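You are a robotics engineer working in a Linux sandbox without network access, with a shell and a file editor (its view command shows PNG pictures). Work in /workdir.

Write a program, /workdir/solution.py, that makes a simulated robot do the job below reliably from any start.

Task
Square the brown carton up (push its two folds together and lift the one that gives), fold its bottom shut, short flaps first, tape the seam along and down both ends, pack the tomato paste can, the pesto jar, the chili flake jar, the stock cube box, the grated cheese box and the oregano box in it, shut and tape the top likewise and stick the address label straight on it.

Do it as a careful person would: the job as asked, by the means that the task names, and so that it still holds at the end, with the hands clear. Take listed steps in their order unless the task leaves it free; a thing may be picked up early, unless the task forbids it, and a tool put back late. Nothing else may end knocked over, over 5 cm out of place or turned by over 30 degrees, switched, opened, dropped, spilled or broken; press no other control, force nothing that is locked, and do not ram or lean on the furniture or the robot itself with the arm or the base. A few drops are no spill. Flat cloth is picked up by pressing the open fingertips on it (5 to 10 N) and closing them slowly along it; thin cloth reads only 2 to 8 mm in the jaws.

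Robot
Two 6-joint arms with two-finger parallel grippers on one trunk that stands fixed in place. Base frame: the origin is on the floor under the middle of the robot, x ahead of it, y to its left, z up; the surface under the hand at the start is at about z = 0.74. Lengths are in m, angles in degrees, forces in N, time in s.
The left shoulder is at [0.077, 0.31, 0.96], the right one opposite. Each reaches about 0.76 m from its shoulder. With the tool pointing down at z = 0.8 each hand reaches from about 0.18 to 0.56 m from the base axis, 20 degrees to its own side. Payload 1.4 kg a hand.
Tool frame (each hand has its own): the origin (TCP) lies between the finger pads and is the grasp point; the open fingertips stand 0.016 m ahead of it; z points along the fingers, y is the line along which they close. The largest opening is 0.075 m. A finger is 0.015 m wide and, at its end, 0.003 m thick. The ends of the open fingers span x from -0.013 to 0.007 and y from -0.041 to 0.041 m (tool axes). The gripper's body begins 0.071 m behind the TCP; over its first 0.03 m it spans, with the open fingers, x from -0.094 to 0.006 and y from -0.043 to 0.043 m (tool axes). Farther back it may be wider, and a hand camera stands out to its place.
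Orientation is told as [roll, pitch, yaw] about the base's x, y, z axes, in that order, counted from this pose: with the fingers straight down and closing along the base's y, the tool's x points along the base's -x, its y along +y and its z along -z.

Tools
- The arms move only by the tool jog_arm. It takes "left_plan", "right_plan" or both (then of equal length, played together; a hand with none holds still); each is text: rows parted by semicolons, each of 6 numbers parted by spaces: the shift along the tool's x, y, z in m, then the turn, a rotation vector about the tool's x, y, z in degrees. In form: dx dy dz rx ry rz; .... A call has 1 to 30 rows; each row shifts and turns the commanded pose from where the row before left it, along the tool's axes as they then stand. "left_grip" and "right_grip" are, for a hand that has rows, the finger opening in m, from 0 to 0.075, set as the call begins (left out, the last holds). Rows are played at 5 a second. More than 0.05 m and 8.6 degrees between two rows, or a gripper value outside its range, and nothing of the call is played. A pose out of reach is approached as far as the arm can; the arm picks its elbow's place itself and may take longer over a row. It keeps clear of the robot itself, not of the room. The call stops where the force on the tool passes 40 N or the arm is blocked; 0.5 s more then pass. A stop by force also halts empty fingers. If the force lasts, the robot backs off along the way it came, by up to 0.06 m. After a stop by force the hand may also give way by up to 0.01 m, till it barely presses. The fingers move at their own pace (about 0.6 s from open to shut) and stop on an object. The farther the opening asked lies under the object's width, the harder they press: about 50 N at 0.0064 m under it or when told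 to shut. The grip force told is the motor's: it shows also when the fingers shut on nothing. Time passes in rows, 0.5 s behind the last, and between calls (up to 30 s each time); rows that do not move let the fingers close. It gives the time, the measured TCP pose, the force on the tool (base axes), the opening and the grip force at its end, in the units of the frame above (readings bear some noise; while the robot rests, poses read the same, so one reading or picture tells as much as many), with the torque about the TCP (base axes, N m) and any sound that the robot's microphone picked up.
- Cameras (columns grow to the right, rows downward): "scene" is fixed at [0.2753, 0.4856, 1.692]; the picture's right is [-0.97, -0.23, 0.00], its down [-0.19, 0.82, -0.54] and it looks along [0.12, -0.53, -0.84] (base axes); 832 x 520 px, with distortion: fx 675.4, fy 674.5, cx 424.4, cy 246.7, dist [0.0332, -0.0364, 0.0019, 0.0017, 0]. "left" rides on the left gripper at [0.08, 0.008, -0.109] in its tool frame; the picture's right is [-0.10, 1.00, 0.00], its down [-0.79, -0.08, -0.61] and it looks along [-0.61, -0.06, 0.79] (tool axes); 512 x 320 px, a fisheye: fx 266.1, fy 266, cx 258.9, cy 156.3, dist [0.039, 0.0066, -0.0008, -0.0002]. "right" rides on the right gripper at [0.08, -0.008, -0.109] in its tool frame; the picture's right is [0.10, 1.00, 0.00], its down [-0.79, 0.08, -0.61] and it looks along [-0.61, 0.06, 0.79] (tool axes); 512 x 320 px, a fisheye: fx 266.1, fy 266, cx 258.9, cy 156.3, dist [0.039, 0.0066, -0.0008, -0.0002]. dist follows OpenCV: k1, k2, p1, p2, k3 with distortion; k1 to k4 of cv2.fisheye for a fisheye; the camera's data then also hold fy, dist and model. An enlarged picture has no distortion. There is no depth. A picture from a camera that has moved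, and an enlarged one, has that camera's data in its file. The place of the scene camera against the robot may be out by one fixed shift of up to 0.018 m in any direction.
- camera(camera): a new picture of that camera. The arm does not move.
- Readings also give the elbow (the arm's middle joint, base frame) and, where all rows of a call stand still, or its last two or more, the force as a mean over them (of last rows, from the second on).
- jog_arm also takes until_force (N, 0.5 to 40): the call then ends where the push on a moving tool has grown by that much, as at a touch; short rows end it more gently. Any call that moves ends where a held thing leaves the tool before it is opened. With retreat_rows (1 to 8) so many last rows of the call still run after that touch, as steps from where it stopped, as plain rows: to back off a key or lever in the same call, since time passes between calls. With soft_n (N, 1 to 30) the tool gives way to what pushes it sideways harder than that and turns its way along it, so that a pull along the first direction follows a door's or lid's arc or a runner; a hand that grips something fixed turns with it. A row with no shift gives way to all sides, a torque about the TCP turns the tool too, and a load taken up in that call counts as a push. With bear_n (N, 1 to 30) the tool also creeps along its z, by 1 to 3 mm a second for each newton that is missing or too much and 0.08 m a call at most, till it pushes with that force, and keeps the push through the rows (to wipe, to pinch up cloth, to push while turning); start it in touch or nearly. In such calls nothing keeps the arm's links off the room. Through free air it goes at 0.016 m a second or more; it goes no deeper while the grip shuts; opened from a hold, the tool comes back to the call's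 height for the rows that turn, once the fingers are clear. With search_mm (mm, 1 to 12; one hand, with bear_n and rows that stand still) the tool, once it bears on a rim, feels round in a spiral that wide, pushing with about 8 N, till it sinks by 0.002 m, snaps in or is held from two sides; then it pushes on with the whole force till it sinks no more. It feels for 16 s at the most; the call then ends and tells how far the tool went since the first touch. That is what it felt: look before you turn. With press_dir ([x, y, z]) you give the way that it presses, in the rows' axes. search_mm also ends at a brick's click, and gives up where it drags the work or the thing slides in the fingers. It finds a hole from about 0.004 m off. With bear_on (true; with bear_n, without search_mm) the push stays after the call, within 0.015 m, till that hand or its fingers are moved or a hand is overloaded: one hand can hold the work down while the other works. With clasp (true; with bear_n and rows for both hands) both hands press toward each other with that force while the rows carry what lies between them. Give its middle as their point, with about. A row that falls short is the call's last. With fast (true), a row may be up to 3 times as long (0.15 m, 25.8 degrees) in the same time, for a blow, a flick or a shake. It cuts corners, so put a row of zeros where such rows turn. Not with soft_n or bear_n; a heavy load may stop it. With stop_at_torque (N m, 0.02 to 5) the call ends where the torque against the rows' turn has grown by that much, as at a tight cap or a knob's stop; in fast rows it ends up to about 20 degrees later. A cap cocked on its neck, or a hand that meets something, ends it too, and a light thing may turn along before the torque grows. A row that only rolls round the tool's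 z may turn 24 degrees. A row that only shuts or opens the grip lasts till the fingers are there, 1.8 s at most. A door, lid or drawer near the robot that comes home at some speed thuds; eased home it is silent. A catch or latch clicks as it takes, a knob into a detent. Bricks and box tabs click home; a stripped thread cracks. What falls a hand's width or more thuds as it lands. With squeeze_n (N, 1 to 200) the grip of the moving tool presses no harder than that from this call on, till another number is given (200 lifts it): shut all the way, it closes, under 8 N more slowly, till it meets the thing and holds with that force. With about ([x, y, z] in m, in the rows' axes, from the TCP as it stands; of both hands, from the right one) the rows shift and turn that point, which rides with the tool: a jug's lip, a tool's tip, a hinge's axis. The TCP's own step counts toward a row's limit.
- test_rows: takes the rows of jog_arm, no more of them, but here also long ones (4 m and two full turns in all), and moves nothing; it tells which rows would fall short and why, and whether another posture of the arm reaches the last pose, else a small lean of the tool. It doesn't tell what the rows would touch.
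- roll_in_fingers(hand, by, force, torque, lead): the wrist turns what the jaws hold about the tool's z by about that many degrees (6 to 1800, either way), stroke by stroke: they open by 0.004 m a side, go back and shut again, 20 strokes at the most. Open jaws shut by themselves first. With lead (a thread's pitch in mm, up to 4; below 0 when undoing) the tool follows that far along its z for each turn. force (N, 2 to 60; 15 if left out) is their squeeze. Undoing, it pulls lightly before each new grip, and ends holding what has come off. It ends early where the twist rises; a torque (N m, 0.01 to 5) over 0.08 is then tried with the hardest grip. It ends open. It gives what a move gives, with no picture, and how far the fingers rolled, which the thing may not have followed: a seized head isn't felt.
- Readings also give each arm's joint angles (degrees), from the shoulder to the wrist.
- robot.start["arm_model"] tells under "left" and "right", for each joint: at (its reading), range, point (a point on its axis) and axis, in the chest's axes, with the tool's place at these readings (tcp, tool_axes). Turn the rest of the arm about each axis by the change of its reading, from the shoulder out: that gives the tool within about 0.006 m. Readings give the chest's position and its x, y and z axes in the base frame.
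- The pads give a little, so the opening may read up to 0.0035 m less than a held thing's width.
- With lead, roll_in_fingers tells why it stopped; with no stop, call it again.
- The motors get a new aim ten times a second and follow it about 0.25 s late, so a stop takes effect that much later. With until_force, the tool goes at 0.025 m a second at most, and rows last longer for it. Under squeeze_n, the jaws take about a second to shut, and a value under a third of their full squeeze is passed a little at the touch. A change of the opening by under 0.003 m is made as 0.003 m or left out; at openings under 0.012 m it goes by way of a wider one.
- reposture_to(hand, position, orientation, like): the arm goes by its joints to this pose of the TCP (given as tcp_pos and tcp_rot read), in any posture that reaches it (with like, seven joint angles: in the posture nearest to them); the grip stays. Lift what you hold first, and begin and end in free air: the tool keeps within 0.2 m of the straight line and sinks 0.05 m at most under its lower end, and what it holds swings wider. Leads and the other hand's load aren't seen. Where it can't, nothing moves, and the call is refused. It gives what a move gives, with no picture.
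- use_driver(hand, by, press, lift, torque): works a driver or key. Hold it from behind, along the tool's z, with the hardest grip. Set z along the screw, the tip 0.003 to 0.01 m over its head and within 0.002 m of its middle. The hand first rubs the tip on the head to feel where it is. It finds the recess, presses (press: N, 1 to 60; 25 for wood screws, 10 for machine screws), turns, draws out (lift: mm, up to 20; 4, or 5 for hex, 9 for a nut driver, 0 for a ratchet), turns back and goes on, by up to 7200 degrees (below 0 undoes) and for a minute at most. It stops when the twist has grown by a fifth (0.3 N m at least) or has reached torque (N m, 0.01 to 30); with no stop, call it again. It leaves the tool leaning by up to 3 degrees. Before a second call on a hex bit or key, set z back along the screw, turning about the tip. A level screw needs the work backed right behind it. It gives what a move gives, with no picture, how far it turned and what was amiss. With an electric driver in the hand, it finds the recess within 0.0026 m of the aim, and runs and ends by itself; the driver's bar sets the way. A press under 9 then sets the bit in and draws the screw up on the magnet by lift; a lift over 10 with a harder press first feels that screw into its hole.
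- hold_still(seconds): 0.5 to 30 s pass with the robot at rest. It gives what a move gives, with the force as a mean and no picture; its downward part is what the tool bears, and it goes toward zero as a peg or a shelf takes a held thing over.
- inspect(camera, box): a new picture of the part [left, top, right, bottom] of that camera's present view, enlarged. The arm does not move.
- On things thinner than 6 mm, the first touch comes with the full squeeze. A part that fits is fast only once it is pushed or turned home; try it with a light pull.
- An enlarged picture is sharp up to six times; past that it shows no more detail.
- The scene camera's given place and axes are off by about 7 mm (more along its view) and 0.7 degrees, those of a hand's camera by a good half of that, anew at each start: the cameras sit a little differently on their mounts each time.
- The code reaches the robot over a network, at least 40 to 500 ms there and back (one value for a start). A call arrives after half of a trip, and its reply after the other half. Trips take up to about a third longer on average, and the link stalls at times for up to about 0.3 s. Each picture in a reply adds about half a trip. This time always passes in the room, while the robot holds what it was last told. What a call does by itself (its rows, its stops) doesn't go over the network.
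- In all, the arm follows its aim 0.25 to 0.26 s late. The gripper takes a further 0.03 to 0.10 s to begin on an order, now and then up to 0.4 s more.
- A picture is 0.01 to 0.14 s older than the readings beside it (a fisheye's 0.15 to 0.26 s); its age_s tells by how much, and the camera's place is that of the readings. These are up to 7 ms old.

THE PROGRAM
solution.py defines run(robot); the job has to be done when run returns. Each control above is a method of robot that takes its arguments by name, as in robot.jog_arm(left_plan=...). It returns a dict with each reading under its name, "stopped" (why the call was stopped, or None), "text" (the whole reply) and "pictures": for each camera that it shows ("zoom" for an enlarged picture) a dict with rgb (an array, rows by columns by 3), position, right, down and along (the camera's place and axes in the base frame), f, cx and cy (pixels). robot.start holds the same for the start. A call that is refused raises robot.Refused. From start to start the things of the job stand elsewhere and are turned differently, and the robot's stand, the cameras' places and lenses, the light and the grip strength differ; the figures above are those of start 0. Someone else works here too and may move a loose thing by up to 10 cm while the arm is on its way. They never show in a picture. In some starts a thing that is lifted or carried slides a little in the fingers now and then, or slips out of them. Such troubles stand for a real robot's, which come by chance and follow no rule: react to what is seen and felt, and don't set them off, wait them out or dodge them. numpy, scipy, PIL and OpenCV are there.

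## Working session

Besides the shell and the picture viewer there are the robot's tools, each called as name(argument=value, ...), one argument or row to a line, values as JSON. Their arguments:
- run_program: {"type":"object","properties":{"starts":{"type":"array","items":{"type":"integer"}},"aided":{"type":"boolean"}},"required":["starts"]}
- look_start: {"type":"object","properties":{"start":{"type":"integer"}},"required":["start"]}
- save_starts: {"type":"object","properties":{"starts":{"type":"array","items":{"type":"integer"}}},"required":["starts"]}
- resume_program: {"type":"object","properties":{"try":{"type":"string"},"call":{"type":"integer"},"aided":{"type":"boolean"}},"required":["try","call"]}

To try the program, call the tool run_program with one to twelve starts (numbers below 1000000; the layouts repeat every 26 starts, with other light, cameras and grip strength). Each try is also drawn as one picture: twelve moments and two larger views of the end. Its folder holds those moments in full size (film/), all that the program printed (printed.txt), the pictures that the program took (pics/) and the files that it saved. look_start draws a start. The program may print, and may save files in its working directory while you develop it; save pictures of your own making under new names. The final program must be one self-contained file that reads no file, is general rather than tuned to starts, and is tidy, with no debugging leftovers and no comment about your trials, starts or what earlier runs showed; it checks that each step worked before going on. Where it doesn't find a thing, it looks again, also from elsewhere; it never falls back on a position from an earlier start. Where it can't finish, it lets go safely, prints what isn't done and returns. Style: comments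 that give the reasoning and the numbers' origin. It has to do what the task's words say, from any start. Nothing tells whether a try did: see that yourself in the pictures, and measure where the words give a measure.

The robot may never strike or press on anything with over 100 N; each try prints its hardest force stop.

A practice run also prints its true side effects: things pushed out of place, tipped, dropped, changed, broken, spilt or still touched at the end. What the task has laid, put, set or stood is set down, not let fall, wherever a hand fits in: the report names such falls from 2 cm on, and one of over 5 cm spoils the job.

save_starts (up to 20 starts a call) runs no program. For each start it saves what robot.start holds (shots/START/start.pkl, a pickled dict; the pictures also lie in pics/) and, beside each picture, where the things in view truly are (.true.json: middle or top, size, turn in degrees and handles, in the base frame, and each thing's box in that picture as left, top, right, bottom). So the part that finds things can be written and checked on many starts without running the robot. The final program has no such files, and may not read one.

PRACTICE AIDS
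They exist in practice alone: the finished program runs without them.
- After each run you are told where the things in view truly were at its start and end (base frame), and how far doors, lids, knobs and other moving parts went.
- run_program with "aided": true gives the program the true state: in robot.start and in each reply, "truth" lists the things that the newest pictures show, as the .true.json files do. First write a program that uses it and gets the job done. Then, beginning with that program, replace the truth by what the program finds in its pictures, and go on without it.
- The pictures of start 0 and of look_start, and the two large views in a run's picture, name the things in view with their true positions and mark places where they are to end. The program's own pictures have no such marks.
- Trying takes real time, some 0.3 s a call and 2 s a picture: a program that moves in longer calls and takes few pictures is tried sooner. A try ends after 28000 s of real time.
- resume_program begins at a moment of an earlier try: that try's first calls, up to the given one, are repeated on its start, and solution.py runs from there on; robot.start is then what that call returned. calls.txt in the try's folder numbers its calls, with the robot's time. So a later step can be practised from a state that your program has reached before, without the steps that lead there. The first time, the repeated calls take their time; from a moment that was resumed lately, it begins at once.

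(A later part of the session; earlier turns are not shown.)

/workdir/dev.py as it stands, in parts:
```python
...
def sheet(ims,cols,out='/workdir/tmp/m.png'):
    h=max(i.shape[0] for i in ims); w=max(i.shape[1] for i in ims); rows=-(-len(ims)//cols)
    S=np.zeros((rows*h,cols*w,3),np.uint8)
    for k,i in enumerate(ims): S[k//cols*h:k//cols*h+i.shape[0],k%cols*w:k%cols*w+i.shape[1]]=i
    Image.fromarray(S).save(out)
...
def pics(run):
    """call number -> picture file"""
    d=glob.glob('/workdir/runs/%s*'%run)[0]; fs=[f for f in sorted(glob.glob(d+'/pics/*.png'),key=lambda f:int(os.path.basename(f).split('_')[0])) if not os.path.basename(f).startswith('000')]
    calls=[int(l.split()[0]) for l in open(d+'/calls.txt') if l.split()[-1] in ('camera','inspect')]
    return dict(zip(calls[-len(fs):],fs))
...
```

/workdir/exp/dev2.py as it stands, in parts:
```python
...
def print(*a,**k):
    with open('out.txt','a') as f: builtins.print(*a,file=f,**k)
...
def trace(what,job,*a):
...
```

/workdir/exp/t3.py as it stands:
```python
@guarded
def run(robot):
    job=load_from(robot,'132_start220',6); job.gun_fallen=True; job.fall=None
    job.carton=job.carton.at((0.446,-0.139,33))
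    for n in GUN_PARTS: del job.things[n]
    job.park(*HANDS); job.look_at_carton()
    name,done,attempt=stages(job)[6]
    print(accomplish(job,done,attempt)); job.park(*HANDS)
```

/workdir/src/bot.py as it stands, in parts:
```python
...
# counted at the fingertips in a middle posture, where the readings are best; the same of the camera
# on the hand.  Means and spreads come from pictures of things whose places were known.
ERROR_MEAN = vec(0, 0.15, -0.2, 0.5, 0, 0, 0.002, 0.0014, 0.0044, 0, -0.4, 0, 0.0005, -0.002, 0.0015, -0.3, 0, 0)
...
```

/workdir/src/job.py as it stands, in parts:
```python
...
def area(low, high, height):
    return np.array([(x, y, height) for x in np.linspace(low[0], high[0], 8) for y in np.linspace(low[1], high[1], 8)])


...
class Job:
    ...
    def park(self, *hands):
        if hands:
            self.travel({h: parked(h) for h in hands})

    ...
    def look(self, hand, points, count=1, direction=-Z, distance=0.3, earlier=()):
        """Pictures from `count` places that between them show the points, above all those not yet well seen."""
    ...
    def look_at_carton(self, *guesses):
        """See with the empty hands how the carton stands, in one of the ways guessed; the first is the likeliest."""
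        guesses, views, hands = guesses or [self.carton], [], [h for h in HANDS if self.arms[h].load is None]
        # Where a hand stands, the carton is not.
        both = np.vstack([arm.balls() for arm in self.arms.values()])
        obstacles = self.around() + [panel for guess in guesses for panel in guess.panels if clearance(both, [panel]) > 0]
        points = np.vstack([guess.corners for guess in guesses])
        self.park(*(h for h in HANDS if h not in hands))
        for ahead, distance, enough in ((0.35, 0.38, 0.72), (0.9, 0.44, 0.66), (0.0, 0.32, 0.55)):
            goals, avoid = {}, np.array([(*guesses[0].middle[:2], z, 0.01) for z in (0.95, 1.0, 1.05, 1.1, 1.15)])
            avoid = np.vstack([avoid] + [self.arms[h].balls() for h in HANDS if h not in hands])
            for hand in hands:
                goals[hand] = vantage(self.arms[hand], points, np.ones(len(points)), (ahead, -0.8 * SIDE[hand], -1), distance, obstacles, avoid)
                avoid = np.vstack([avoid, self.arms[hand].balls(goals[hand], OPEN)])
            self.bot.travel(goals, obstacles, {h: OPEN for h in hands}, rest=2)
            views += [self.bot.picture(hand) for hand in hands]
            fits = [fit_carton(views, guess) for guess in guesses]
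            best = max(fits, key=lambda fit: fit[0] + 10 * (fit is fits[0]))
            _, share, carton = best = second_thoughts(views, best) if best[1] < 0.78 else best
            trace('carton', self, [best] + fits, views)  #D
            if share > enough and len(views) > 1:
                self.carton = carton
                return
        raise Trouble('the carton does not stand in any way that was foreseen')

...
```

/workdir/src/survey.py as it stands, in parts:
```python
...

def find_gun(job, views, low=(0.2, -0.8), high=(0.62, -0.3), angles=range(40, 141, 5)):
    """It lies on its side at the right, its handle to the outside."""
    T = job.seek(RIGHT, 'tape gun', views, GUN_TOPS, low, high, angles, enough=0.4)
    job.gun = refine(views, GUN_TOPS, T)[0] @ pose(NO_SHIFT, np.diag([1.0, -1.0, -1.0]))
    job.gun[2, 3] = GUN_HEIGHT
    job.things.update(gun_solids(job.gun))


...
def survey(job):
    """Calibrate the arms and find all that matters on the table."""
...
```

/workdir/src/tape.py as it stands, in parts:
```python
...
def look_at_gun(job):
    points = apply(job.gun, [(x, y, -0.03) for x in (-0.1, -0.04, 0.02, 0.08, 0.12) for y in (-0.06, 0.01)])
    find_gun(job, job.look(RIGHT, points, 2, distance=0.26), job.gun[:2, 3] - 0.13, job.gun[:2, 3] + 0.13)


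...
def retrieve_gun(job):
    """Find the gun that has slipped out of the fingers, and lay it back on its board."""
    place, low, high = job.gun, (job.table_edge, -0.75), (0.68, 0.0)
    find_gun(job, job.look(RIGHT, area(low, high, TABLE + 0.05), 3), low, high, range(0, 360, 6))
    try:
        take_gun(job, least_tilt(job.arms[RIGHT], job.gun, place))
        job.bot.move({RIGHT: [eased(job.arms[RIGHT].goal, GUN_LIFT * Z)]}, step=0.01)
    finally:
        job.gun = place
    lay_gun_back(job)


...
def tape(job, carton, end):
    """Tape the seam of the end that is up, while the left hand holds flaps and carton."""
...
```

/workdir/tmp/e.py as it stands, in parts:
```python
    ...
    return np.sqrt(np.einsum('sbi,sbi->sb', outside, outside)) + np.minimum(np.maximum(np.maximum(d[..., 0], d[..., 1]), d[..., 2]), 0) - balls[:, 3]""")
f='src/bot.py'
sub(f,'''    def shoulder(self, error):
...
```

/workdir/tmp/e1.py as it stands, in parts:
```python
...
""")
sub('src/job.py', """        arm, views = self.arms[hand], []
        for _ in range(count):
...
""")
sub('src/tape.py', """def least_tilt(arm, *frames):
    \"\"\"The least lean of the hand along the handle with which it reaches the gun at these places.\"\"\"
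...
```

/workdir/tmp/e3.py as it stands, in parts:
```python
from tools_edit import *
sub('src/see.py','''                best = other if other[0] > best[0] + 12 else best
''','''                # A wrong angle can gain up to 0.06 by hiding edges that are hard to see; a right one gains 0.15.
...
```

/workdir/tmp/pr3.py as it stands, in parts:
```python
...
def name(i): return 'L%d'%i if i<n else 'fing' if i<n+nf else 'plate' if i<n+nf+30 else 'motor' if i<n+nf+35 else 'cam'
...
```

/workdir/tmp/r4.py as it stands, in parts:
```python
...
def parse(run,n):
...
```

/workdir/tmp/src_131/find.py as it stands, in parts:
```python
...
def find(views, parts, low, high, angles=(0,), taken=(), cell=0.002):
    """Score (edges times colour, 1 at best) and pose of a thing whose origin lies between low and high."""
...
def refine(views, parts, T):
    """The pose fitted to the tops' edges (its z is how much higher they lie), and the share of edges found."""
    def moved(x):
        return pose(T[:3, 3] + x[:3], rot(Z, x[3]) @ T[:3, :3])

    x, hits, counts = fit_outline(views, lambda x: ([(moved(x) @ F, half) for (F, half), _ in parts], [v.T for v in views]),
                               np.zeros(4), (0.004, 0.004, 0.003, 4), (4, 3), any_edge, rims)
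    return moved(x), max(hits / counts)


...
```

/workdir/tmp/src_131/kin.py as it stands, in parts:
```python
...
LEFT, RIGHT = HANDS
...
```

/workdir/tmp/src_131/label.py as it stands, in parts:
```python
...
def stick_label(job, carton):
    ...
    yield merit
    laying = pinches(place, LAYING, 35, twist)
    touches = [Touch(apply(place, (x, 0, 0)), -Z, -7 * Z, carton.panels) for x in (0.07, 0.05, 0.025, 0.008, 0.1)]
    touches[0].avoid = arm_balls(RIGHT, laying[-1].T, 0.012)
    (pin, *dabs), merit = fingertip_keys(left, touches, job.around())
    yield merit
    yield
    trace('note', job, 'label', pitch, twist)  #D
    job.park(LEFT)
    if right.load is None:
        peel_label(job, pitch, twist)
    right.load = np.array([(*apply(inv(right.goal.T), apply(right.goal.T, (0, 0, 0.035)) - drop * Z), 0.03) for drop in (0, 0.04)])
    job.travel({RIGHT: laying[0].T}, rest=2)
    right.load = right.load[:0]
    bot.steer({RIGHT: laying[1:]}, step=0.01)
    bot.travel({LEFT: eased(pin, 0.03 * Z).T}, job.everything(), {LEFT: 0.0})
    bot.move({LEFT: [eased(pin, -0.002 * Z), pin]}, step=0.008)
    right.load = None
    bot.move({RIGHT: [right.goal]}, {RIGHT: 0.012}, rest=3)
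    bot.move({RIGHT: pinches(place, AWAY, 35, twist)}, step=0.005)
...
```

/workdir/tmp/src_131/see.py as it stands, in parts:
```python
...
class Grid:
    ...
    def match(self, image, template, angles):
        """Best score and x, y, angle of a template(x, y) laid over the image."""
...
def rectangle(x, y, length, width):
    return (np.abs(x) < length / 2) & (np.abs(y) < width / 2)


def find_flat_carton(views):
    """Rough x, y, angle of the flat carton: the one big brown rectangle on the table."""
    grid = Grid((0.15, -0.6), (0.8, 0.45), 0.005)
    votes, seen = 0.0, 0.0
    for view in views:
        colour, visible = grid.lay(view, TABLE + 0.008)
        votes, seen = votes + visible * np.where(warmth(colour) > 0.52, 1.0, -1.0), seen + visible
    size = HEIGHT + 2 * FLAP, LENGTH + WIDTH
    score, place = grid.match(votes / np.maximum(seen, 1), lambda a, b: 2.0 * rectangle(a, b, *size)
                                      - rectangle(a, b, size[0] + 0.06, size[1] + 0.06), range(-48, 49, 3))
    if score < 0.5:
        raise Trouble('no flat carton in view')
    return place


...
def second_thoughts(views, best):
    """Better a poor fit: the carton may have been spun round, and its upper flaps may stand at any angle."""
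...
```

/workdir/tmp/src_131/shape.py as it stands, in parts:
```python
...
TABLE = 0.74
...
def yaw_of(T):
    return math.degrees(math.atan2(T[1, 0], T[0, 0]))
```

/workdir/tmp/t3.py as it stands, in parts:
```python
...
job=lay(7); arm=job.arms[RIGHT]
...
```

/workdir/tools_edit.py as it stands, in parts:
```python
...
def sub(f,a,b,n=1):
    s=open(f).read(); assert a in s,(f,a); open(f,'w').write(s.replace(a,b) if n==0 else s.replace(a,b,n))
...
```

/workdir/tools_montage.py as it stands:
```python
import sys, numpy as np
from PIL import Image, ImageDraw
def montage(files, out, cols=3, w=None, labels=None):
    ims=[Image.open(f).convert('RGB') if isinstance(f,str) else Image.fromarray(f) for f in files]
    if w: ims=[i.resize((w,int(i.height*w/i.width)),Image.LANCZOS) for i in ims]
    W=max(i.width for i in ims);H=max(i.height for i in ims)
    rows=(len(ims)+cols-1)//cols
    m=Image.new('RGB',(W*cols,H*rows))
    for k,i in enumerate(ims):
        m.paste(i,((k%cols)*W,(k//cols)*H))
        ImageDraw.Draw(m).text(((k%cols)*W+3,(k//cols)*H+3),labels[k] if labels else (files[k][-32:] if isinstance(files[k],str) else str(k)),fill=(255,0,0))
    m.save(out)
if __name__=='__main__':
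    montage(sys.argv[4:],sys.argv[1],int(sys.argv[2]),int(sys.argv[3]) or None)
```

```bash
cd /workdir && export PYTHONPATH=$PYTHONPATH:/workdir && python3 - <<'E'
from dev import *
P=pics('134_start220'); ks=[k for k in sorted(P) if k>313][:9]; print(ks)
sheet([cv2.resize(np.array(Image.open(P[c]).convert('RGB')),None,fx=.8,fy=.8,interpolation=cv2.INTER_AREA) for c in ks[2:8]],3)
E
```

```text
[319, 320, 322, 324, 326, 328, 330, 333, 335]
```

View /workdir/tmp/m.png

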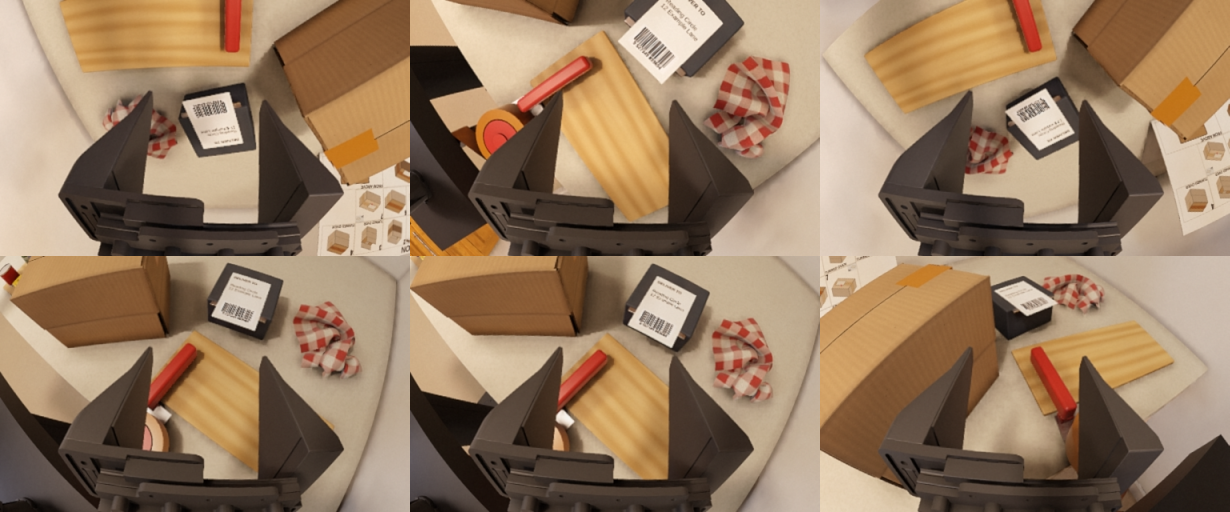

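```bash
cd /workdir && python3 - <<'E'
from tools_edit import sub
sub('src/survey.py','angles=range(40, 141, 5)):','angles=range(40, 141, 5), enough=0.4):')
sub('src/survey.py','low, high, angles, enough=0.4)','low, high, angles, enough)')
sub('src/tape.py',"""    find_gun(job, job.look(RIGHT, points, 2, distance=0.26), job.gun[:2, 3] - 0.13, job.gun[:2, 3] + 0.13)""",
"""    find_gun(job, job.look(RIGHT, points, 2, distance=0.26), job.gun[:2, 3] - 0.13, job.gun[:2, 3] + 0.13,
             yaw_of(job.gun) + np.arange(-50, 51, 5))""")
sub('src/tape.py',"""    place, low, high = job.gun, (job.table_edge, -0.75), (0.68, 0.0)
    find_gun(job, job.look(RIGHT, area(low, high, TABLE + 0.05), 3), low, high, range(0, 360, 6))
    try:
""","""    place, low, high = job.gun, (job.table_edge - 0.06, -0.7), (0.62, -0.05)
    try:
        find_gun(job, job.look(RIGHT, area(low, high, TABLE + 0.05), 4), low, high, range(0, 360, 6), 0.25)
        look_at_gun(job)
""")
E
grep -n "def yaw_of" -A3 src/kin.py; ./mk.sh exp/dev2.py exp/t3.py
```

```text
(no output)
```

resume_program(
  try="132_start220",
  call=313,
)

```text
start 220: the program ran to its end; ended at 974 s after 143 calls; force stops 0; side effects: none; picture: runs/135_start220/film.png
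truly, at the start (base frame, m): brown carton middle [0.463, 0.029, 0.742], turned -65.0 degrees; tomato paste can middle [0.363, 0.37, 0.78], turned -94.0 degrees; brown carton inside top [0.422, 0.011, 0.828], turned -65.0 degrees; pesto jar middle [0.461, 0.372, 0.782], turned -89.0 degrees; chili flake jar middle [0.559, 0.374, 0.784], turned -84.0 degrees; stock cube box middle [0.364, 0.27, 0.764], turned -90.0 degrees; grated cheese box middle [0.462, 0.272, 0.778], turned -85.0 degrees; oregano box middle [0.56, 0.274, 0.774], turned -91.0 degrees; address label middle [0.554, -0.37, 0.815], turned -80.0 degrees; brown carton left bottom flap middle [0.366, 0.024, 0.749], turned to 0.0 degrees (shut 90.0, open 0.0); brown carton front bottom flap middle [0.377, -0.01, 0.742], turned to 0.0 degrees (shut 90.0, open 0.0); goods board middle [0.461, 0.322, 0.744], turned -89.0 degrees; brown carton back bottom flap middle [0.448, -0.164, 0.752], turned to 0.0 degrees (shut 90.0, open 0.0); brown carton left wall middle [0.448, 0.061, 0.749], turned to 2.0 degrees (shut 90.0, open 0.0); brown carton left top flap middle [0.53, 0.099, 0.749], turned to 0.0 degrees (shut 90.0, open 0.0); brown carton back wall middle [0.534, -0.125, 0.752], turned to 178.0 degrees (shut 90.0, open 0.0)
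truly, at the end (base frame, m): brown carton middle [0.38, -0.174, 0.876], turned -55.0 degrees; tomato paste can middle [0.363, 0.37, 0.78], turned -94.0 degrees; brown carton inside top [0.45, -0.124, 0.921], turned -55.0 degrees; pesto jar middle [0.461, 0.372, 0.782], turned -89.0 degrees; chili flake jar middle [0.559, 0.374, 0.784], turned -84.0 degrees; stock cube box middle [0.364, 0.27, 0.764], turned -90.0 degrees; grated cheese box middle [0.462, 0.272, 0.778], turned -85.0 degrees; oregano box middle [0.56, 0.274, 0.774], turned -91.0 degrees; address label middle [0.554, -0.37, 0.815], turned -80.0 degrees; red tape gun middle [0.404, -0.461, 0.778], turned 84.0 degrees; brown carton front bottom flap middle [0.415, -0.149, 0.927], turned to 90.2 degrees (shut 90.0, open 0.0); packing board middle [0.398, -0.466, 0.744], turned -94.0 degrees; brown carton right bottom flap middle [0.495, -0.187, 0.923], turned to 90.0 degrees (shut 90.0, open 0.0); brown carton right wall middle [0.52, -0.222, 0.876], turned to 90.7 degrees (shut 90.0, open 0.0); goods board middle [0.461, 0.322, 0.744], turned -89.0 degrees; brown carton front top flap middle [0.38, -0.174, 0.783], turned to 0.6 degrees (shut 90.0, open 0.0)
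truly, parts that move: brown carton left bottom flap turns from 90 (shut) to 0 (open) degrees: 0 at the start, 0 to 90.5 on the way, 90.1 at the end; brown carton front bottom flap turns from 90 (shut) to 0 (open) degrees: 0 at the start, 0 to 90.3 on the way, 90.2 at the end; brown carton back bottom flap turns from 90 (shut) to 0 (open) degrees: 0 at the start, 0 to 90.3 on the way, 90.2 at the end; brown carton left wall turns from 90 (shut) to 0 (open) degrees: 2 at the start, 2 to 90.8 on the way, 90.7 at the end; brown carton left top flap turns from 90 (shut) to 0 (open) degrees: 0 at the start, 0 to 0 on the way, -0 at the end; brown carton back wall turns from 90 (shut) to 0 (open) degrees: 178 at the start, 89.2 to 178 on the way, 89.3 at the end; brown carton right wall turns from 90 (shut) to 0 (open) degrees: 90.8 at the start, 90.7 to 90.8 on the way, 90.7 at the end; brown carton right bottom flap turns from 90 (shut) to 0 (open) degrees: 90.2 at the start, 90 to 90.4 on the way, 90 at the end
```

```bash
cd /workdir && cut -c1-260 runs/135_start220/out.txt | head -30
```

```text
172 LOOK70 37,2 k1 451,-116,36 sh90 4,91,87,86/0,1,2,-2 
175 LOOK87 160,36 k1 450,-116,36 sh91 87,90,87,86/1,1,2,-2 
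[tape 42][tape 41][glance 60 60 d-4,0][glance gun 21 d0,0]211 tape end 3 (-0.00832,-0.00934,-0.0129)
[tape 60]216 tape (0.45,-0.116,35.9) 1
218 hold (-13.7,17.5,-2.17)
[glance 72 72 d0,2][glance gun 3 d0,0][glance gun 3 d0,0][glance gun 3 d0,0][glance gun 3 d0,0]<288 snap>[glance gun 9 d0,0]301 LOOK95 99,99,100 k1 452,-120,35 sh92 90,90,90,90/1,1,-0,-2 
303 tape end 1 (0.863)
306 tape end 1 (0.368)
True
```

```bash
cd /workdir && python3 - <<'E'
from tools_edit import sub
sub('src/find.py',"""                               np.zeros(4), (0.004""","""                                  np.zeros(4), (0.004""")
sub('src/see.py',"""    score, place = grid.match(votes / np.maximum(seen, 1), lambda a, b: 2.0 * rectangle(a, b, *size)
                                      - rectangle(a, b, size[0] + 0.06, size[1] + 0.06), range(-48, 49, 3))
""","""
    def template(x, y):
        return 2.0 * rectangle(x, y, *size) - rectangle(x, y, size[0] + 0.06, size[1] + 0.06)

    score, place = grid.match(votes / np.maximum(seen, 1), template, range(-48, 49, 3))
""")
sub('src/label.py',"""    job.park(LEFT)
def label_carton""","""    job.park(LEFT)


def label_carton""")
sub('src/job.py',"""            _, share, carton = best = second_thoughts(views, best) if best[1] < 0.78 else best
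            trace('carton', self, [best] + fits, views)  #D
""","""            _, share, carton = second_thoughts(views, best) if best[1] < 0.78 else best
            trace('carton', self, [(best[0], share, carton)] + fits, views)  #D
""")
sub('src/bot.py',"on the hand.  Means and spreads come from pictures of things whose places were known.","on the hand.  Means and spreads are this make of arm's, measured against things of known place.")
E
cat > final.sh <<'E'
#!/bin/bash
# the final build: no dev lines
cd /workdir; cat src/{kin,cam,shape,fit,body,bot,see,find,plan,job,survey,square,turn,flaps,tape,goods,pack,label,main}.py | grep -v '#D$' > tmp/final.py
python3 - <<'P'
import ast,re,collections,builtins
s=open('/workdir/tmp/final.py').read(); t=ast.parse(s)
loads=collections.Counter(n.id for n in ast.walk(t) if isinstance(n,ast.Name) and isinstance(n.ctx,ast.Load))
attrs=collections.Counter(n.attr for n in ast.walk(t) if isinstance(n,ast.Attribute) and isinstance(n.ctx,ast.Load))
top=[]
for n in t.body:
    if isinstance(n,(ast.FunctionDef,ast.ClassDef)): top.append(n.name)
    if isinstance(n,ast.Assign): top+=[m.id for x in n.targets for m in ast.walk(x) if isinstance(m,ast.Name)]
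    if isinstance(n,(ast.Import,ast.ImportFrom)): top+=[(a.asname or a.name).split('.')[0] for a in n.names]
print('unused top:',[n for n in top if not loads[n]]); print('twice:',[n for n,c in collections.Counter(top).items() if c>1])
print('unused methods/attrs:',sorted({f.name for c in t.body if isinstance(c,ast.ClassDef) for f in c.body if isinstance(f,ast.FunctionDef) and not attrs[f.name] and f.name[0]!='_'}|{n.attr for n in ast.walk(t) if isinstance(n,ast.Attribute) and isinstance(n.ctx,ast.Store) and not attrs[n.attr]}))
stores={n.id for n in ast.walk(t) if isinstance(n,ast.Name) and isinstance(n.ctx,ast.Store)}|{n.arg for n in ast.walk(t) if isinstance(n,ast.arg)}|{n.name for n in ast.walk(t) if isinstance(n,(ast.FunctionDef,ast.ExceptHandler))}|set(top)
print('undefined:',[n for n in loads if n not in stores and not hasattr(builtins,n)])
for f in ast.walk(t):
    if isinstance(f,ast.FunctionDef):
        l={n.id for n in ast.walk(f) if isinstance(n,ast.Name) and isinstance(n.ctx,ast.Load)}
        u=[n.id for n in ast.walk(f) if isinstance(n,ast.Name) and isinstance(n.ctx,ast.Store) and n.id not in l and n.id!='_']+[a.arg for a in f.args.args if a.arg not in l and a.arg!='self']
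        if u: print('unused in',f.name,u)
L=s.split('\n'); print(len(L),'lines; longest',max(map(len,L)),'; over 140:',sum(len(l)>140 for l in L),'over 130:',sum(len(l)>130 for l in L),'over 120:',sum(len(l)>120 for l in L))
print('blank-line faults:',[i+1 for i,l in enumerate(L) if re.match(r'(def|class|@)',l) and i>2 and not L[i-1].startswith(('@','#')) and (L[i-1] or L[i-2] or not L[i-3])])
P
E
chmod +x final.sh; ./final.sh; cat src/kin.py
```

```text
unused top: ['axes_to_rpy', 'run']
twice: []
unused methods/attrs: ['low', 'on_plane']
undefined: []
unused in banded ['total']
unused in add ['total', 'total']
3104 lines; longest 154 ; over 140: 15 over 130: 42 over 120: 113
blank-line faults: [185]
import functools
import itertools
import math
import numpy as np
import cv2
from scipy.spatial.transform import Rotation
from scipy.optimize import least_squares, minimize
from scipy.spatial.distance import cdist

X, Y, Z = np.eye(3)
DOWN = np.diag([-1.0, 1.0, -1.0])      # tool axes with the fingers straight down
HANDS = ('left', 'right')
LEFT, RIGHT = HANDS
SIDE = {LEFT: 1.0, RIGHT: -1.0}
OTHER = {LEFT: RIGHT, RIGHT: LEFT}
CHANCE = np.random.default_rng(0)     # for all searches by chance, so that a second one goes other ways
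ORIENTATIONS = Rotation.random(16000, random_state=0).as_matrix()


def vec(*a):
    return np.array(a, float)


def first(items):
    return items[0]


def unit(v):
    v = np.asarray(v, float)
    return v / np.linalg.norm(v, axis=-1, keepdims=True)


def rot(axis, deg):
    return from_rotvec(unit(axis) * deg)


def rotvec(R):
    return np.degrees(cv2.Rodrigues(np.ascontiguousarray(R))[0][:, 0])


def from_rotvec(v):
    return cv2.Rodrigues(np.radians(np.asarray(v, float)))[0]


def wrap(deg, period=360.0):
    return (deg + period / 2) % period - period / 2


def pose(p, R=None):
    T = np.eye(4)
    T[:3, 3] = p
    if R is not None:
        T[:3, :3] = R
    return T


def poses(places, rotations):
    T = np.tile(np.eye(4), (len(rotations), 1, 1))
    T[:, :3, 3], T[:, :3, :3] = places, rotations
    return T


def inv(T):
    return pose(-T[:3, :3].T @ T[:3, 3], T[:3, :3].T)


def apply(T, p):
    return np.asarray(p, float) @ T[:3, :3].T + T[:3, 3]


def shifted(T, d):
    return pose(T[:3, 3] + np.asarray(d, float), T[:3, :3])


def turned(T, axis, deg, about):
    R = rot(axis, deg)
    return pose(R @ (T[:3, 3] - about) + about, R @ T[:3, :3])


def axes(z, x=None, y=None):
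    """Tool axes from the finger direction z and, roughly, the tool's x or y."""
    z = unit(z)
    if x is None:
        x = np.cross(y, z)
    x = unit(x - z * np.dot(x, z))
    return np.column_stack([x, np.cross(z, x), z])


def rpy_to_axes(rpy):
    return Rotation.from_euler('xyz', rpy, degrees=True).as_matrix() @ DOWN


def axes_to_rpy(R):
    return Rotation.from_matrix(R @ DOWN.T).as_euler('xyz', degrees=True)


def blend(A, B, s):
    return pose(A[:3, 3] + s * (B[:3, 3] - A[:3, 3]),
                A[:3, :3] @ from_rotvec(s * rotvec(A[:3, :3].T @ B[:3, :3])))


# Arm geometry: robot.start["arm_model"] unwound to the readings (0, 0, 90, 0, 90, 0), base frame.
Q_ZERO = vec(0, 0, 90, 0, 90, 0)
Q_LOW = vec(-148, -88, 2, -88, 2, -118)
Q_HIGH = vec(173, 118, 175, 88, 178, 118)
UPPER_ARM, FOREARM, FOREARM_BEND = 0.264, math.hypot(0.245, 0.06), math.atan2(0.06, 0.245)
WRIST_LINK = 0.074
WRIST_IN_TOOL = vec(-0.044, 0, -0.1664)
MASSES = vec(0, 1.4, 1.0, 0.45, 0.4, 0.7)       # of the links, guessed from their sizes
MASS_CENTRES = vec([0, 0, 0], [0.08, 0, 1.09], [0.2, 0, 1.275], [0.385, 0, 1.3], [0.41, 0, 1.284], [0.47, 0, 1.275])


@functools.cache
def joint_lines(hand):
    s = SIDE[hand]
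    y = 0.3 * s
    points = np.array([[0.06, y, 0.919], [0.08, y, 0.96], [0.08, y, 1.224], [0.325, y, 1.284],
                       [0.399, y, 1.284], [0.399, y, 1.284]])
    return points, np.array([-s * Z, Y, Y, Y, s * Z, -s * X])


@functools.cache
def twists(hand):
    """Each joint's motion as a 4 by 4 matrix K, so that a turn by a moves the link by 1 + sin(a) K + (1 - cos(a)) K K."""
    K = np.zeros((6, 4, 4))
    for twist, point, axis in zip(K, *joint_lines(hand)):
        twist[:3] = np.column_stack([np.cross(np.eye(3), axis), np.cross(point, axis)])
    return K, K @ K, pose([0.5654, 0.3 * SIDE[hand], 1.24], np.column_stack([-Z, Y, X]))


def link_frames(hand, q):
    """How each of the six links has moved from the zero posture, and the tool's pose."""
    (K, KK, tool), angles = twists(hand), np.radians(q - Q_ZERO)[:, None, None]
    frames = np.eye(4) + np.sin(angles) * K + (1 - np.cos(angles)) * KK
    for i in range(1, 6):
        frames[i] = frames[i - 1] @ frames[i]
    return frames, frames[5] @ tool


def forward(hand, q):
    return link_frames(hand, q)[1]


def inverse(hand, T):
    """Joint angles (elbow up) that put the tool at T, or at each of many; too far bends the elbow backward."""
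    s, R = SIDE[hand], T[..., :3, :3]
    x, y, z = np.moveaxis(R @ WRIST_IN_TOOL + T[..., :3, 3] - (0.06, 0.3 * s, 0.96), -1, 0)
    heading = np.arctan2(y, x)
    c, n = np.cos(heading)[..., None], np.sin(heading)[..., None]
    out, across = c * R[..., 0, :] + n * R[..., 1, :], c * R[..., 1, :] - n * R[..., 0, :]
    yaw = np.arctan2(across[..., 2], np.hypot(out[..., 2], R[..., 2, 2]))
    pitch = np.arctan2(-R[..., 2, 2], out[..., 2])
    a = np.hypot(x, y) - 0.02 - WRIST_LINK * np.cos(pitch)
    b = z + WRIST_LINK * np.sin(pitch)
    cos_elbow = (a * a + b * b - UPPER_ARM ** 2 - FOREARM ** 2) / (2 * UPPER_ARM * FOREARM)
    elbow = np.arccos(np.minimum(np.maximum(cos_elbow, -1), 1)) - np.sqrt(2 * np.maximum(cos_elbow - 1, 0))
    lean = np.arctan2(a, b) - np.arctan2(FOREARM * np.sin(elbow), UPPER_ARM + FOREARM * np.cos(elbow))
    elbow = elbow + FOREARM_BEND
    up = np.sin(pitch)[..., None] * out + np.cos(pitch)[..., None] * R[..., 2, :]
    return np.degrees(np.array([-s * heading, lean, elbow, wrap(pitch - lean - elbow + math.pi / 2, 2 * math.pi),
                                math.pi / 2 + s * yaw, -s * np.arctan2(up[..., 1], -up[..., 0])]).T)


def joint_margin(q):
    """Degrees left to the nearest joint limit; each 2 mm that the arm can still stretch count as one."""
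    bend = np.radians(q[..., 2]) - FOREARM_BEND
    stretch = np.sign(bend) * (UPPER_ARM + FOREARM) * (1 - np.cos(bend / 2))
    return np.minimum(np.minimum(q - Q_LOW, Q_HIGH - q).min(-1), 500 * stretch - 1)


def each_moved(frames, points):
    return np.einsum('nij,nj->ni', frames[:, :3, :3], points) + frames[:, :3, 3]


def joint_axes(hand, frames):
    """A point on each joint's axis and its direction, for links that stand at frames."""
    points, dirs = joint_lines(hand)
    return each_moved(frames, points), np.einsum('nij,nj->ni', frames[:, :3, :3], dirs)


def jacobian(hand, q, point):
    """Rows: speed of a point that rides with the tool, then the tool's turning speed, per joint (rad)."""
    points, dirs = joint_axes(hand, link_frames(hand, q)[0])
    return np.vstack([np.cross(dirs, point - points).T, dirs.T])
def weight_torques(hand, q):
    """Torque of the arm's own weight about each joint (N m)."""
    frames = link_frames(hand, q)[0]
    points, dirs = joint_axes(hand, frames)
    moments = MASSES[:, None] * each_moved(frames, MASS_CENTRES + 0.3 * SIDE[hand] * Y)
    levers = np.cumsum(moments[::-1], 0)[::-1] - np.cumsum(MASSES[::-1])[::-1, None] * points
    return -9.81 * (dirs[:, 0] * levers[:, 1] - dirs[:, 1] * levers[:, 0])
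```

```bash
cd /workdir && grep -n "self.low\|on_plane\|axes_to_rpy" src/*.py dev.py dry.py off.py exp/dev2.py | cut -c1-150; cat src/shape.py src/fit.py
```

```text
src/cam.py:58:    def on_plane(self, pixels, height):
src/kin.py:93:def axes_to_rpy(R):
src/see.py:50:        self.low, self.cell = np.asarray(low, float), cell


# The carton, between its creases: length, width, height, flap length, board thickness.
LENGTH, WIDTH, HEIGHT, FLAP, BOARD = 0.24, 0.17, 0.101, 0.085, 0.0035
TABLE = 0.74
HALF = vec(LENGTH / 2 + BOARD, WIDTH / 2 + BOARD, HEIGHT / 2 + BOARD / 2)     # of the shut carton, outside
WALLS = ('front', 'left', 'back', 'right')
LONG, SHORT = WALLS[::2], WALLS[1::2]
BOTTOM, TOP = -1, 1
FLAPS = [(wall, end) for wall in WALLS for end in (BOTTOM, TOP)]
FLAT = 2.3                          # degrees the flat carton's walls stand open by themselves
CORNERS = np.array(list(itertools.product((-1, 1), repeat=3)))


def carton_panels(T, shear=90.0, flaps=None):
    """The twelve panels as (pose, half sizes).

    T is the carton's middle: x along it to the left wall, y from the front wall to the
    back wall, z from the bottom to the top.  flaps maps (wall, -1 bottom or +1 top) to degrees folded in.
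    """
    a = math.radians(shear)
    lean = WIDTH * vec(-math.cos(a), math.sin(a), 0)
    left, right = (LENGTH * X - lean) / 2, (-LENGTH * X - lean) / 2
    panels = []
    for wall, p, q in zip(WALLS, (right, left, left + lean, right + lean), (left, left + lean, right + lean, right)):
        span = np.linalg.norm(q - p)
        along = (q - p) / span
        inward = np.cross(Z, along)
        middle = (p + q) / 2 - inward * BOARD / 2
        half_height = HEIGHT / 2 - (BOARD if wall in ('left', 'right') else 0)
        panels.append((T @ pose(middle, np.column_stack([along, inward, Z])), vec(span / 2, BOARD / 2, half_height)))
        for end in (-1, 1):
            b = math.radians((flaps or {}).get((wall, end), 0.0))
            out = end * Z * math.cos(b) + inward * math.sin(b)
            frame = pose(middle + end * half_height * Z + out * FLAP / 2,
                         np.column_stack([along, np.cross(out, along), out]))
            panels.append((T @ frame, vec(span / 2 - 0.003, BOARD / 2, FLAP / 2)))
    return panels


class Carton:
    """The carton at rest with its middle over x, y, turned by phi from lying along the base's y.

    turns counts quarter turns away from the robot: 0 on its front wall with the bottom towards the robot,
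    1 bottom up on its open top flaps, 2 on its back wall, 3 on its shut bottom.
    """

    def __init__(self, place, turns=0, shear=FLAT, flaps=None):
        self.place, self.turns, self.shear, self.flaps = vec(*place), turns % 4, shear, flaps or {}
        self.limp = self.angle('left', BOTTOM) < 45         # nothing keeps it from shearing yet
        self.across, self.along, _ = rot(Z, place[2]).T
        lying = BOARD + WIDTH / 2 * math.sin(math.radians(shear))
        self.middle = vec(*place[:2], TABLE + (lying, HEIGHT / 2 + FLAP, lying, HALF[2])[self.turns])
        self.T = pose(self.middle, rot(Z, place[2]) @ rot(Y, 90 * turns) @ np.column_stack([Y, Z, X]))

    def panels(self):
        return carton_panels(self.T, self.shear, self.flaps)

    def corners(self):
        return np.vstack([apply(F, half * CORNERS) for F, half in self.panels])

    def at(self, place, turns=0):
        return Carton(place, self.turns + turns, self.shear, self.flaps)

    def sheared(self, shear):
        return Carton(self.place, self.turns, shear, self.flaps)

    def folded(self, walls, end, angle):
        return Carton(self.place, self.turns, self.shear, {**self.flaps, **{(wall, end): angle for wall in walls}})

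    def flap(self, wall, end):
        return self.panels[3 * WALLS.index(wall) + (3 + end) // 2]

    def angle(self, wall, end):
        return self.flaps.get((wall, end), 0.0)


def ray_hits(origin, rays, boxes):
    """Distance along each ray to the first box (infinite where it meets none)."""
    nearest = np.full(len(rays), np.inf)
    for T, half in boxes:
        o = (origin - T[:3, 3]) @ T[:3, :3]
        d = rays @ T[:3, :3]
        d = np.where(np.abs(d) < 1e-9, 1e-9, d)
        t0, t1 = (-half - o) / d, (half - o) / d
        enter, leave = np.minimum(t0, t1).max(1), np.maximum(t0, t1).min(1)
        nearest = np.where((enter < leave) & (enter > 0), np.minimum(nearest, enter), nearest)
    return nearest


def outline(view, camera, boxes, spacing=0.008):
    """Points where the boxes end in front of something farther off: box numbers, places in them, pixels, outward normals."""
    owner, local, step = [], [], []
    for i, (_, half) in enumerate(boxes):
        for k in range(3):
            count = int(2 * half[k] / spacing)
            for s1, s2 in ((1, 1), (1, -1), (-1, 1), (-1, -1)) if count else ():
                p = np.tile(half * np.roll([0, s1, s2], k), (count, 1))
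                p[:, k] = half[k] * ((np.arange(count) + 0.5) * 2 / count - 1)
                owner += [i] * count
                local.append(p)
                step.append(np.tile(np.eye(3)[k] * 1e-3, (count, 1)))
    owner, local, step = np.array(owner), np.vstack(local), np.vstack(step)
    world = placed(boxes, owner, local)
    pixels = view.project(world, camera)
    tangent = view.project(placed(boxes, owner, local + step), camera) - pixels
    keep = view.visible(pixels) & (np.linalg.norm(tangent, axis=1) > 0.1)
    owner, local, world, pixels = owner[keep], local[keep], world[keep], pixels[keep]
    normals = unit(tangent[keep, ::-1] * [1, -1])

    def beyond(offset):
        """How far behind the points the boxes are met, so many pixels along the normals."""
        return ray_hits(camera[:3, 3], view.rays(pixels + offset * normals, camera), boxes) - np.linalg.norm(world - camera[:3, 3], axis=1)

    ahead, behind = beyond(0.15), beyond(-0.15)
    normals = np.where((ahead < behind)[:, None], -normals, normals)
    # Slots a few pixels wide show nothing of what lies behind, so the outside must be clear for some way.
    keep = (np.abs(np.minimum(ahead, behind)) < 0.004) & (np.minimum(np.maximum(ahead, behind), beyond(5)) > 0.025)
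    return owner[keep], local[keep], pixels[keep], normals[keep]


def placed(boxes, owner, local):
    frames = np.array([T for T, _ in boxes])[owner]
    return np.einsum('nij,nj->ni', frames[:, :3, :3], local) + frames[:, :3, 3]


def ring(half, spacing):
    """Points round the top of a solid, in its own frame, and their outward directions."""
    if half[1] == 0:
        out = np.array([rot(Z, a)[:, 0] for a in np.arange(0, 360, math.degrees(spacing / half[0]))])
        return out * half[0] + half[2] * Z, out
    points, out = [], []
    for normal, along in ((X, Y), (-X, Y), (Y, X), (-Y, X)):
        steps = np.arange(spacing - along @ half, along @ half - spacing / 2, spacing)
        points += [(normal + Z) * half + s * along for s in steps]
        out += [normal] * len(steps)
    return np.array(points), np.array(out)


def rims(view, camera, solids):
    """Like outline, for the edges round the solids' tops."""
    rings = [ring(half, 0.004) for _, half in solids]
    owner = np.concatenate([np.full(len(points), i) for i, (points, _) in enumerate(rings)])
    local, out = (np.vstack(parts) for parts in zip(*rings))
    pixels = view.project(placed(solids, owner, local), camera)
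    tangent = view.project(placed(solids, owner, local + 1e-3 * np.cross(Z, out)), camera) - pixels
    keep = view.visible(pixels)
    return owner[keep], local[keep], pixels[keep], unit(tangent[keep, ::-1] * [1, -1])


def yaw_of(T):
    return math.degrees(math.atan2(T[1, 0], T[0, 0]))


def card_edge(view, pixels, normals, reach):
    """How much each place along the normals looks like the end of brown card.

    From afar only an end in front of something pale counts; close by, any change of colour does.
    """
    s = np.arange(-reach - 6, reach + 6.01, 0.5)
    places = pixels[:, None] + s[None, :, None] * normals[:, None]
    colour = np.log(view.sample(places, view.smooth) + 8)
    warm = colour[..., 0] - colour[..., 2]          # card reads 0.45 (at a glancing angle) to 1.0, the table 0.15 to 0.4
    blue = np.exp(colour[..., 2])
    rise = np.maximum((blue[:, 14:-10] - blue[:, 10:-14]) / blue[:, 16:-8], 1.3 * (warm[:, 10:-14] - warm[:, 14:-10]))
    inside, outside = warm[:, :-24], warm[:, 18:-6]
    score = np.clip(rise, 0, 1) * (inside > 0.45) * (outside < np.minimum(0.55, inside - 0.12))
    if reach < 7:
        change = np.linalg.norm(colour[:, 14:-10] - colour[:, 10:-14], axis=2)
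        score = np.maximum(score, 0.3 * np.tanh(1.7 * change) * (np.maximum(inside, warm[:, 8:-16]) > 0.42))
    return score * view.visible(places[:, 12:-12])


def any_edge(view, pixels, normals, reach):
    """How sharply the colour changes at each place along the normals."""
    places = pixels[:, None] + np.arange(-reach - 1, reach + 1.01, 0.5)[None, :, None] * normals[:, None]
    colour = np.log(view.sample(places, view.smooth) + 8)
    return np.tanh(1.5 * np.linalg.norm(colour[:, 4:] - colour[:, :-4], axis=2)) * view.visible(places[:, 2:-2])


def fit_outline(views, model, x0, sigma, reaches=(40, 12, 5, 3), edge=card_edge, lines=outline, extra=None, start=None):
    """Fit parameters x so that a model's outline lies on the edges seen.

    model(x) gives the boxes and a camera pose for each view; sigma is how far x may lie from x0;
    extra(x) gives further misfits, in units of their errors.
    Returns x and, per view, how many outline points found an edge and how many there were.
    """
    x0, sigma = np.asarray(x0, float), np.asarray(sigma, float)
    x = x0 if start is None else start
    for reach in reaches:
        boxes, cameras = model(x)
        seen = [lines(v, c, boxes) for v, c in zip(views, cameras)]
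        if sum(len(s[0]) for s in seen) < 12:
            return x, np.zeros(len(views)), np.ones(len(views))
        columns = []
        for step in np.diag(sigma * 0.01):
            moved, cameras = model(x + step)
            columns.append(np.concatenate([((v.project(placed(moved, o, p), c) - px) * n).sum(1)
                                           for v, c, (o, p, px, n) in zip(views, cameras, seen)]) * 100)
        J = np.column_stack(columns)
        score = np.vstack([edge(v, s[2], s[3], reach) for v, s in zip(views, seen) if len(s[0])])
        here = (x - x0) / sigma
        if reach > 15:
            x = x + sigma * vote(J, score, here)
            continue
        offset, strength = peaks(score)
        found = strength > 0.12
        move, prior, pull = np.zeros(len(x)), np.eye(len(x)), -here
        if extra:
            misfit = extra(x)
            K = np.column_stack([(extra(x + step) - misfit) * 100 for step in np.diag(sigma * 0.01)])
            prior, pull = prior + K.T @ K, pull - K.T @ misfit
        for scale in (reach / 2, reach / 4, max(reach / 8, 0.5)):
            weight = found / (1 + ((offset - J @ move) / scale) ** 2) ** 2
            # Neighbouring points share their errors, so each counts as if it were good to 2 pixels only.
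            H = J.T @ (J * weight[:, None]) / 4 + prior
            move = np.linalg.solve(H, J.T @ (weight * offset) / 4 + pull)
        x = x + sigma * move
    good = found & (np.abs(offset - J @ move) < 1.5)
    parts = np.split(good, np.cumsum([len(s[0]) for s in seen])[:-1])
    return x, np.array([p.sum() for p in parts]), np.array([max(len(p), 1) for p in parts])


def peaks(score):
    """Place (pixels from the middle) and height of each row's best edge, nearer ones preferred."""
    middle = (score.shape[1] - 1) / 2
    i = np.argmax(score * (1 - 0.4 * np.abs(np.arange(score.shape[1]) - middle) / middle), 1)
    window = np.clip(i[:, None] + np.arange(-3, 4), 0, score.shape[1] - 1)
    near = np.take_along_axis(score, window, 1)
    top = near.max(1)
    weight = np.maximum(near - 0.5 * top[:, None], 0) + 1e-9
    return ((window * weight).sum(1) / weight.sum(1) - middle) / 2, top


def vote(J, score, here):
    """Coarse search: the step (in sigmas) that lays most outline points near an edge."""
    rows = np.arange(len(score))[::max(1, len(score) // 250)]
    middle = (score.shape[1] - 1) // 2
    hit = (score[rows] > 0.12).astype(np.float32)
    tries = CHANCE.normal(size=(3000, J.shape[1])) - here
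    for width, spread in ((14, 0.35), (8, 0.15), (4, 0.06), (2, 0.0)):
        soft = cv2.blur(cv2.dilate(hit, np.ones((1, 2 * width + 1))), (2 * width + 1, 1))
        soft[:, [0, -1]] = 0
        place = np.clip(np.rint(2 * tries @ J[rows].T).astype(int) + middle, 0, 2 * middle)
        merit = soft[np.arange(len(rows)), place].mean(1) - 0.003 * ((tries + here) ** 2).sum(1)
        best = tries[np.argsort(-merit)[:20]]
        tries = np.vstack([best, np.repeat(best, 60, 0) + spread * CHANCE.normal(size=(1200, J.shape[1]))])
    return best[0]
```

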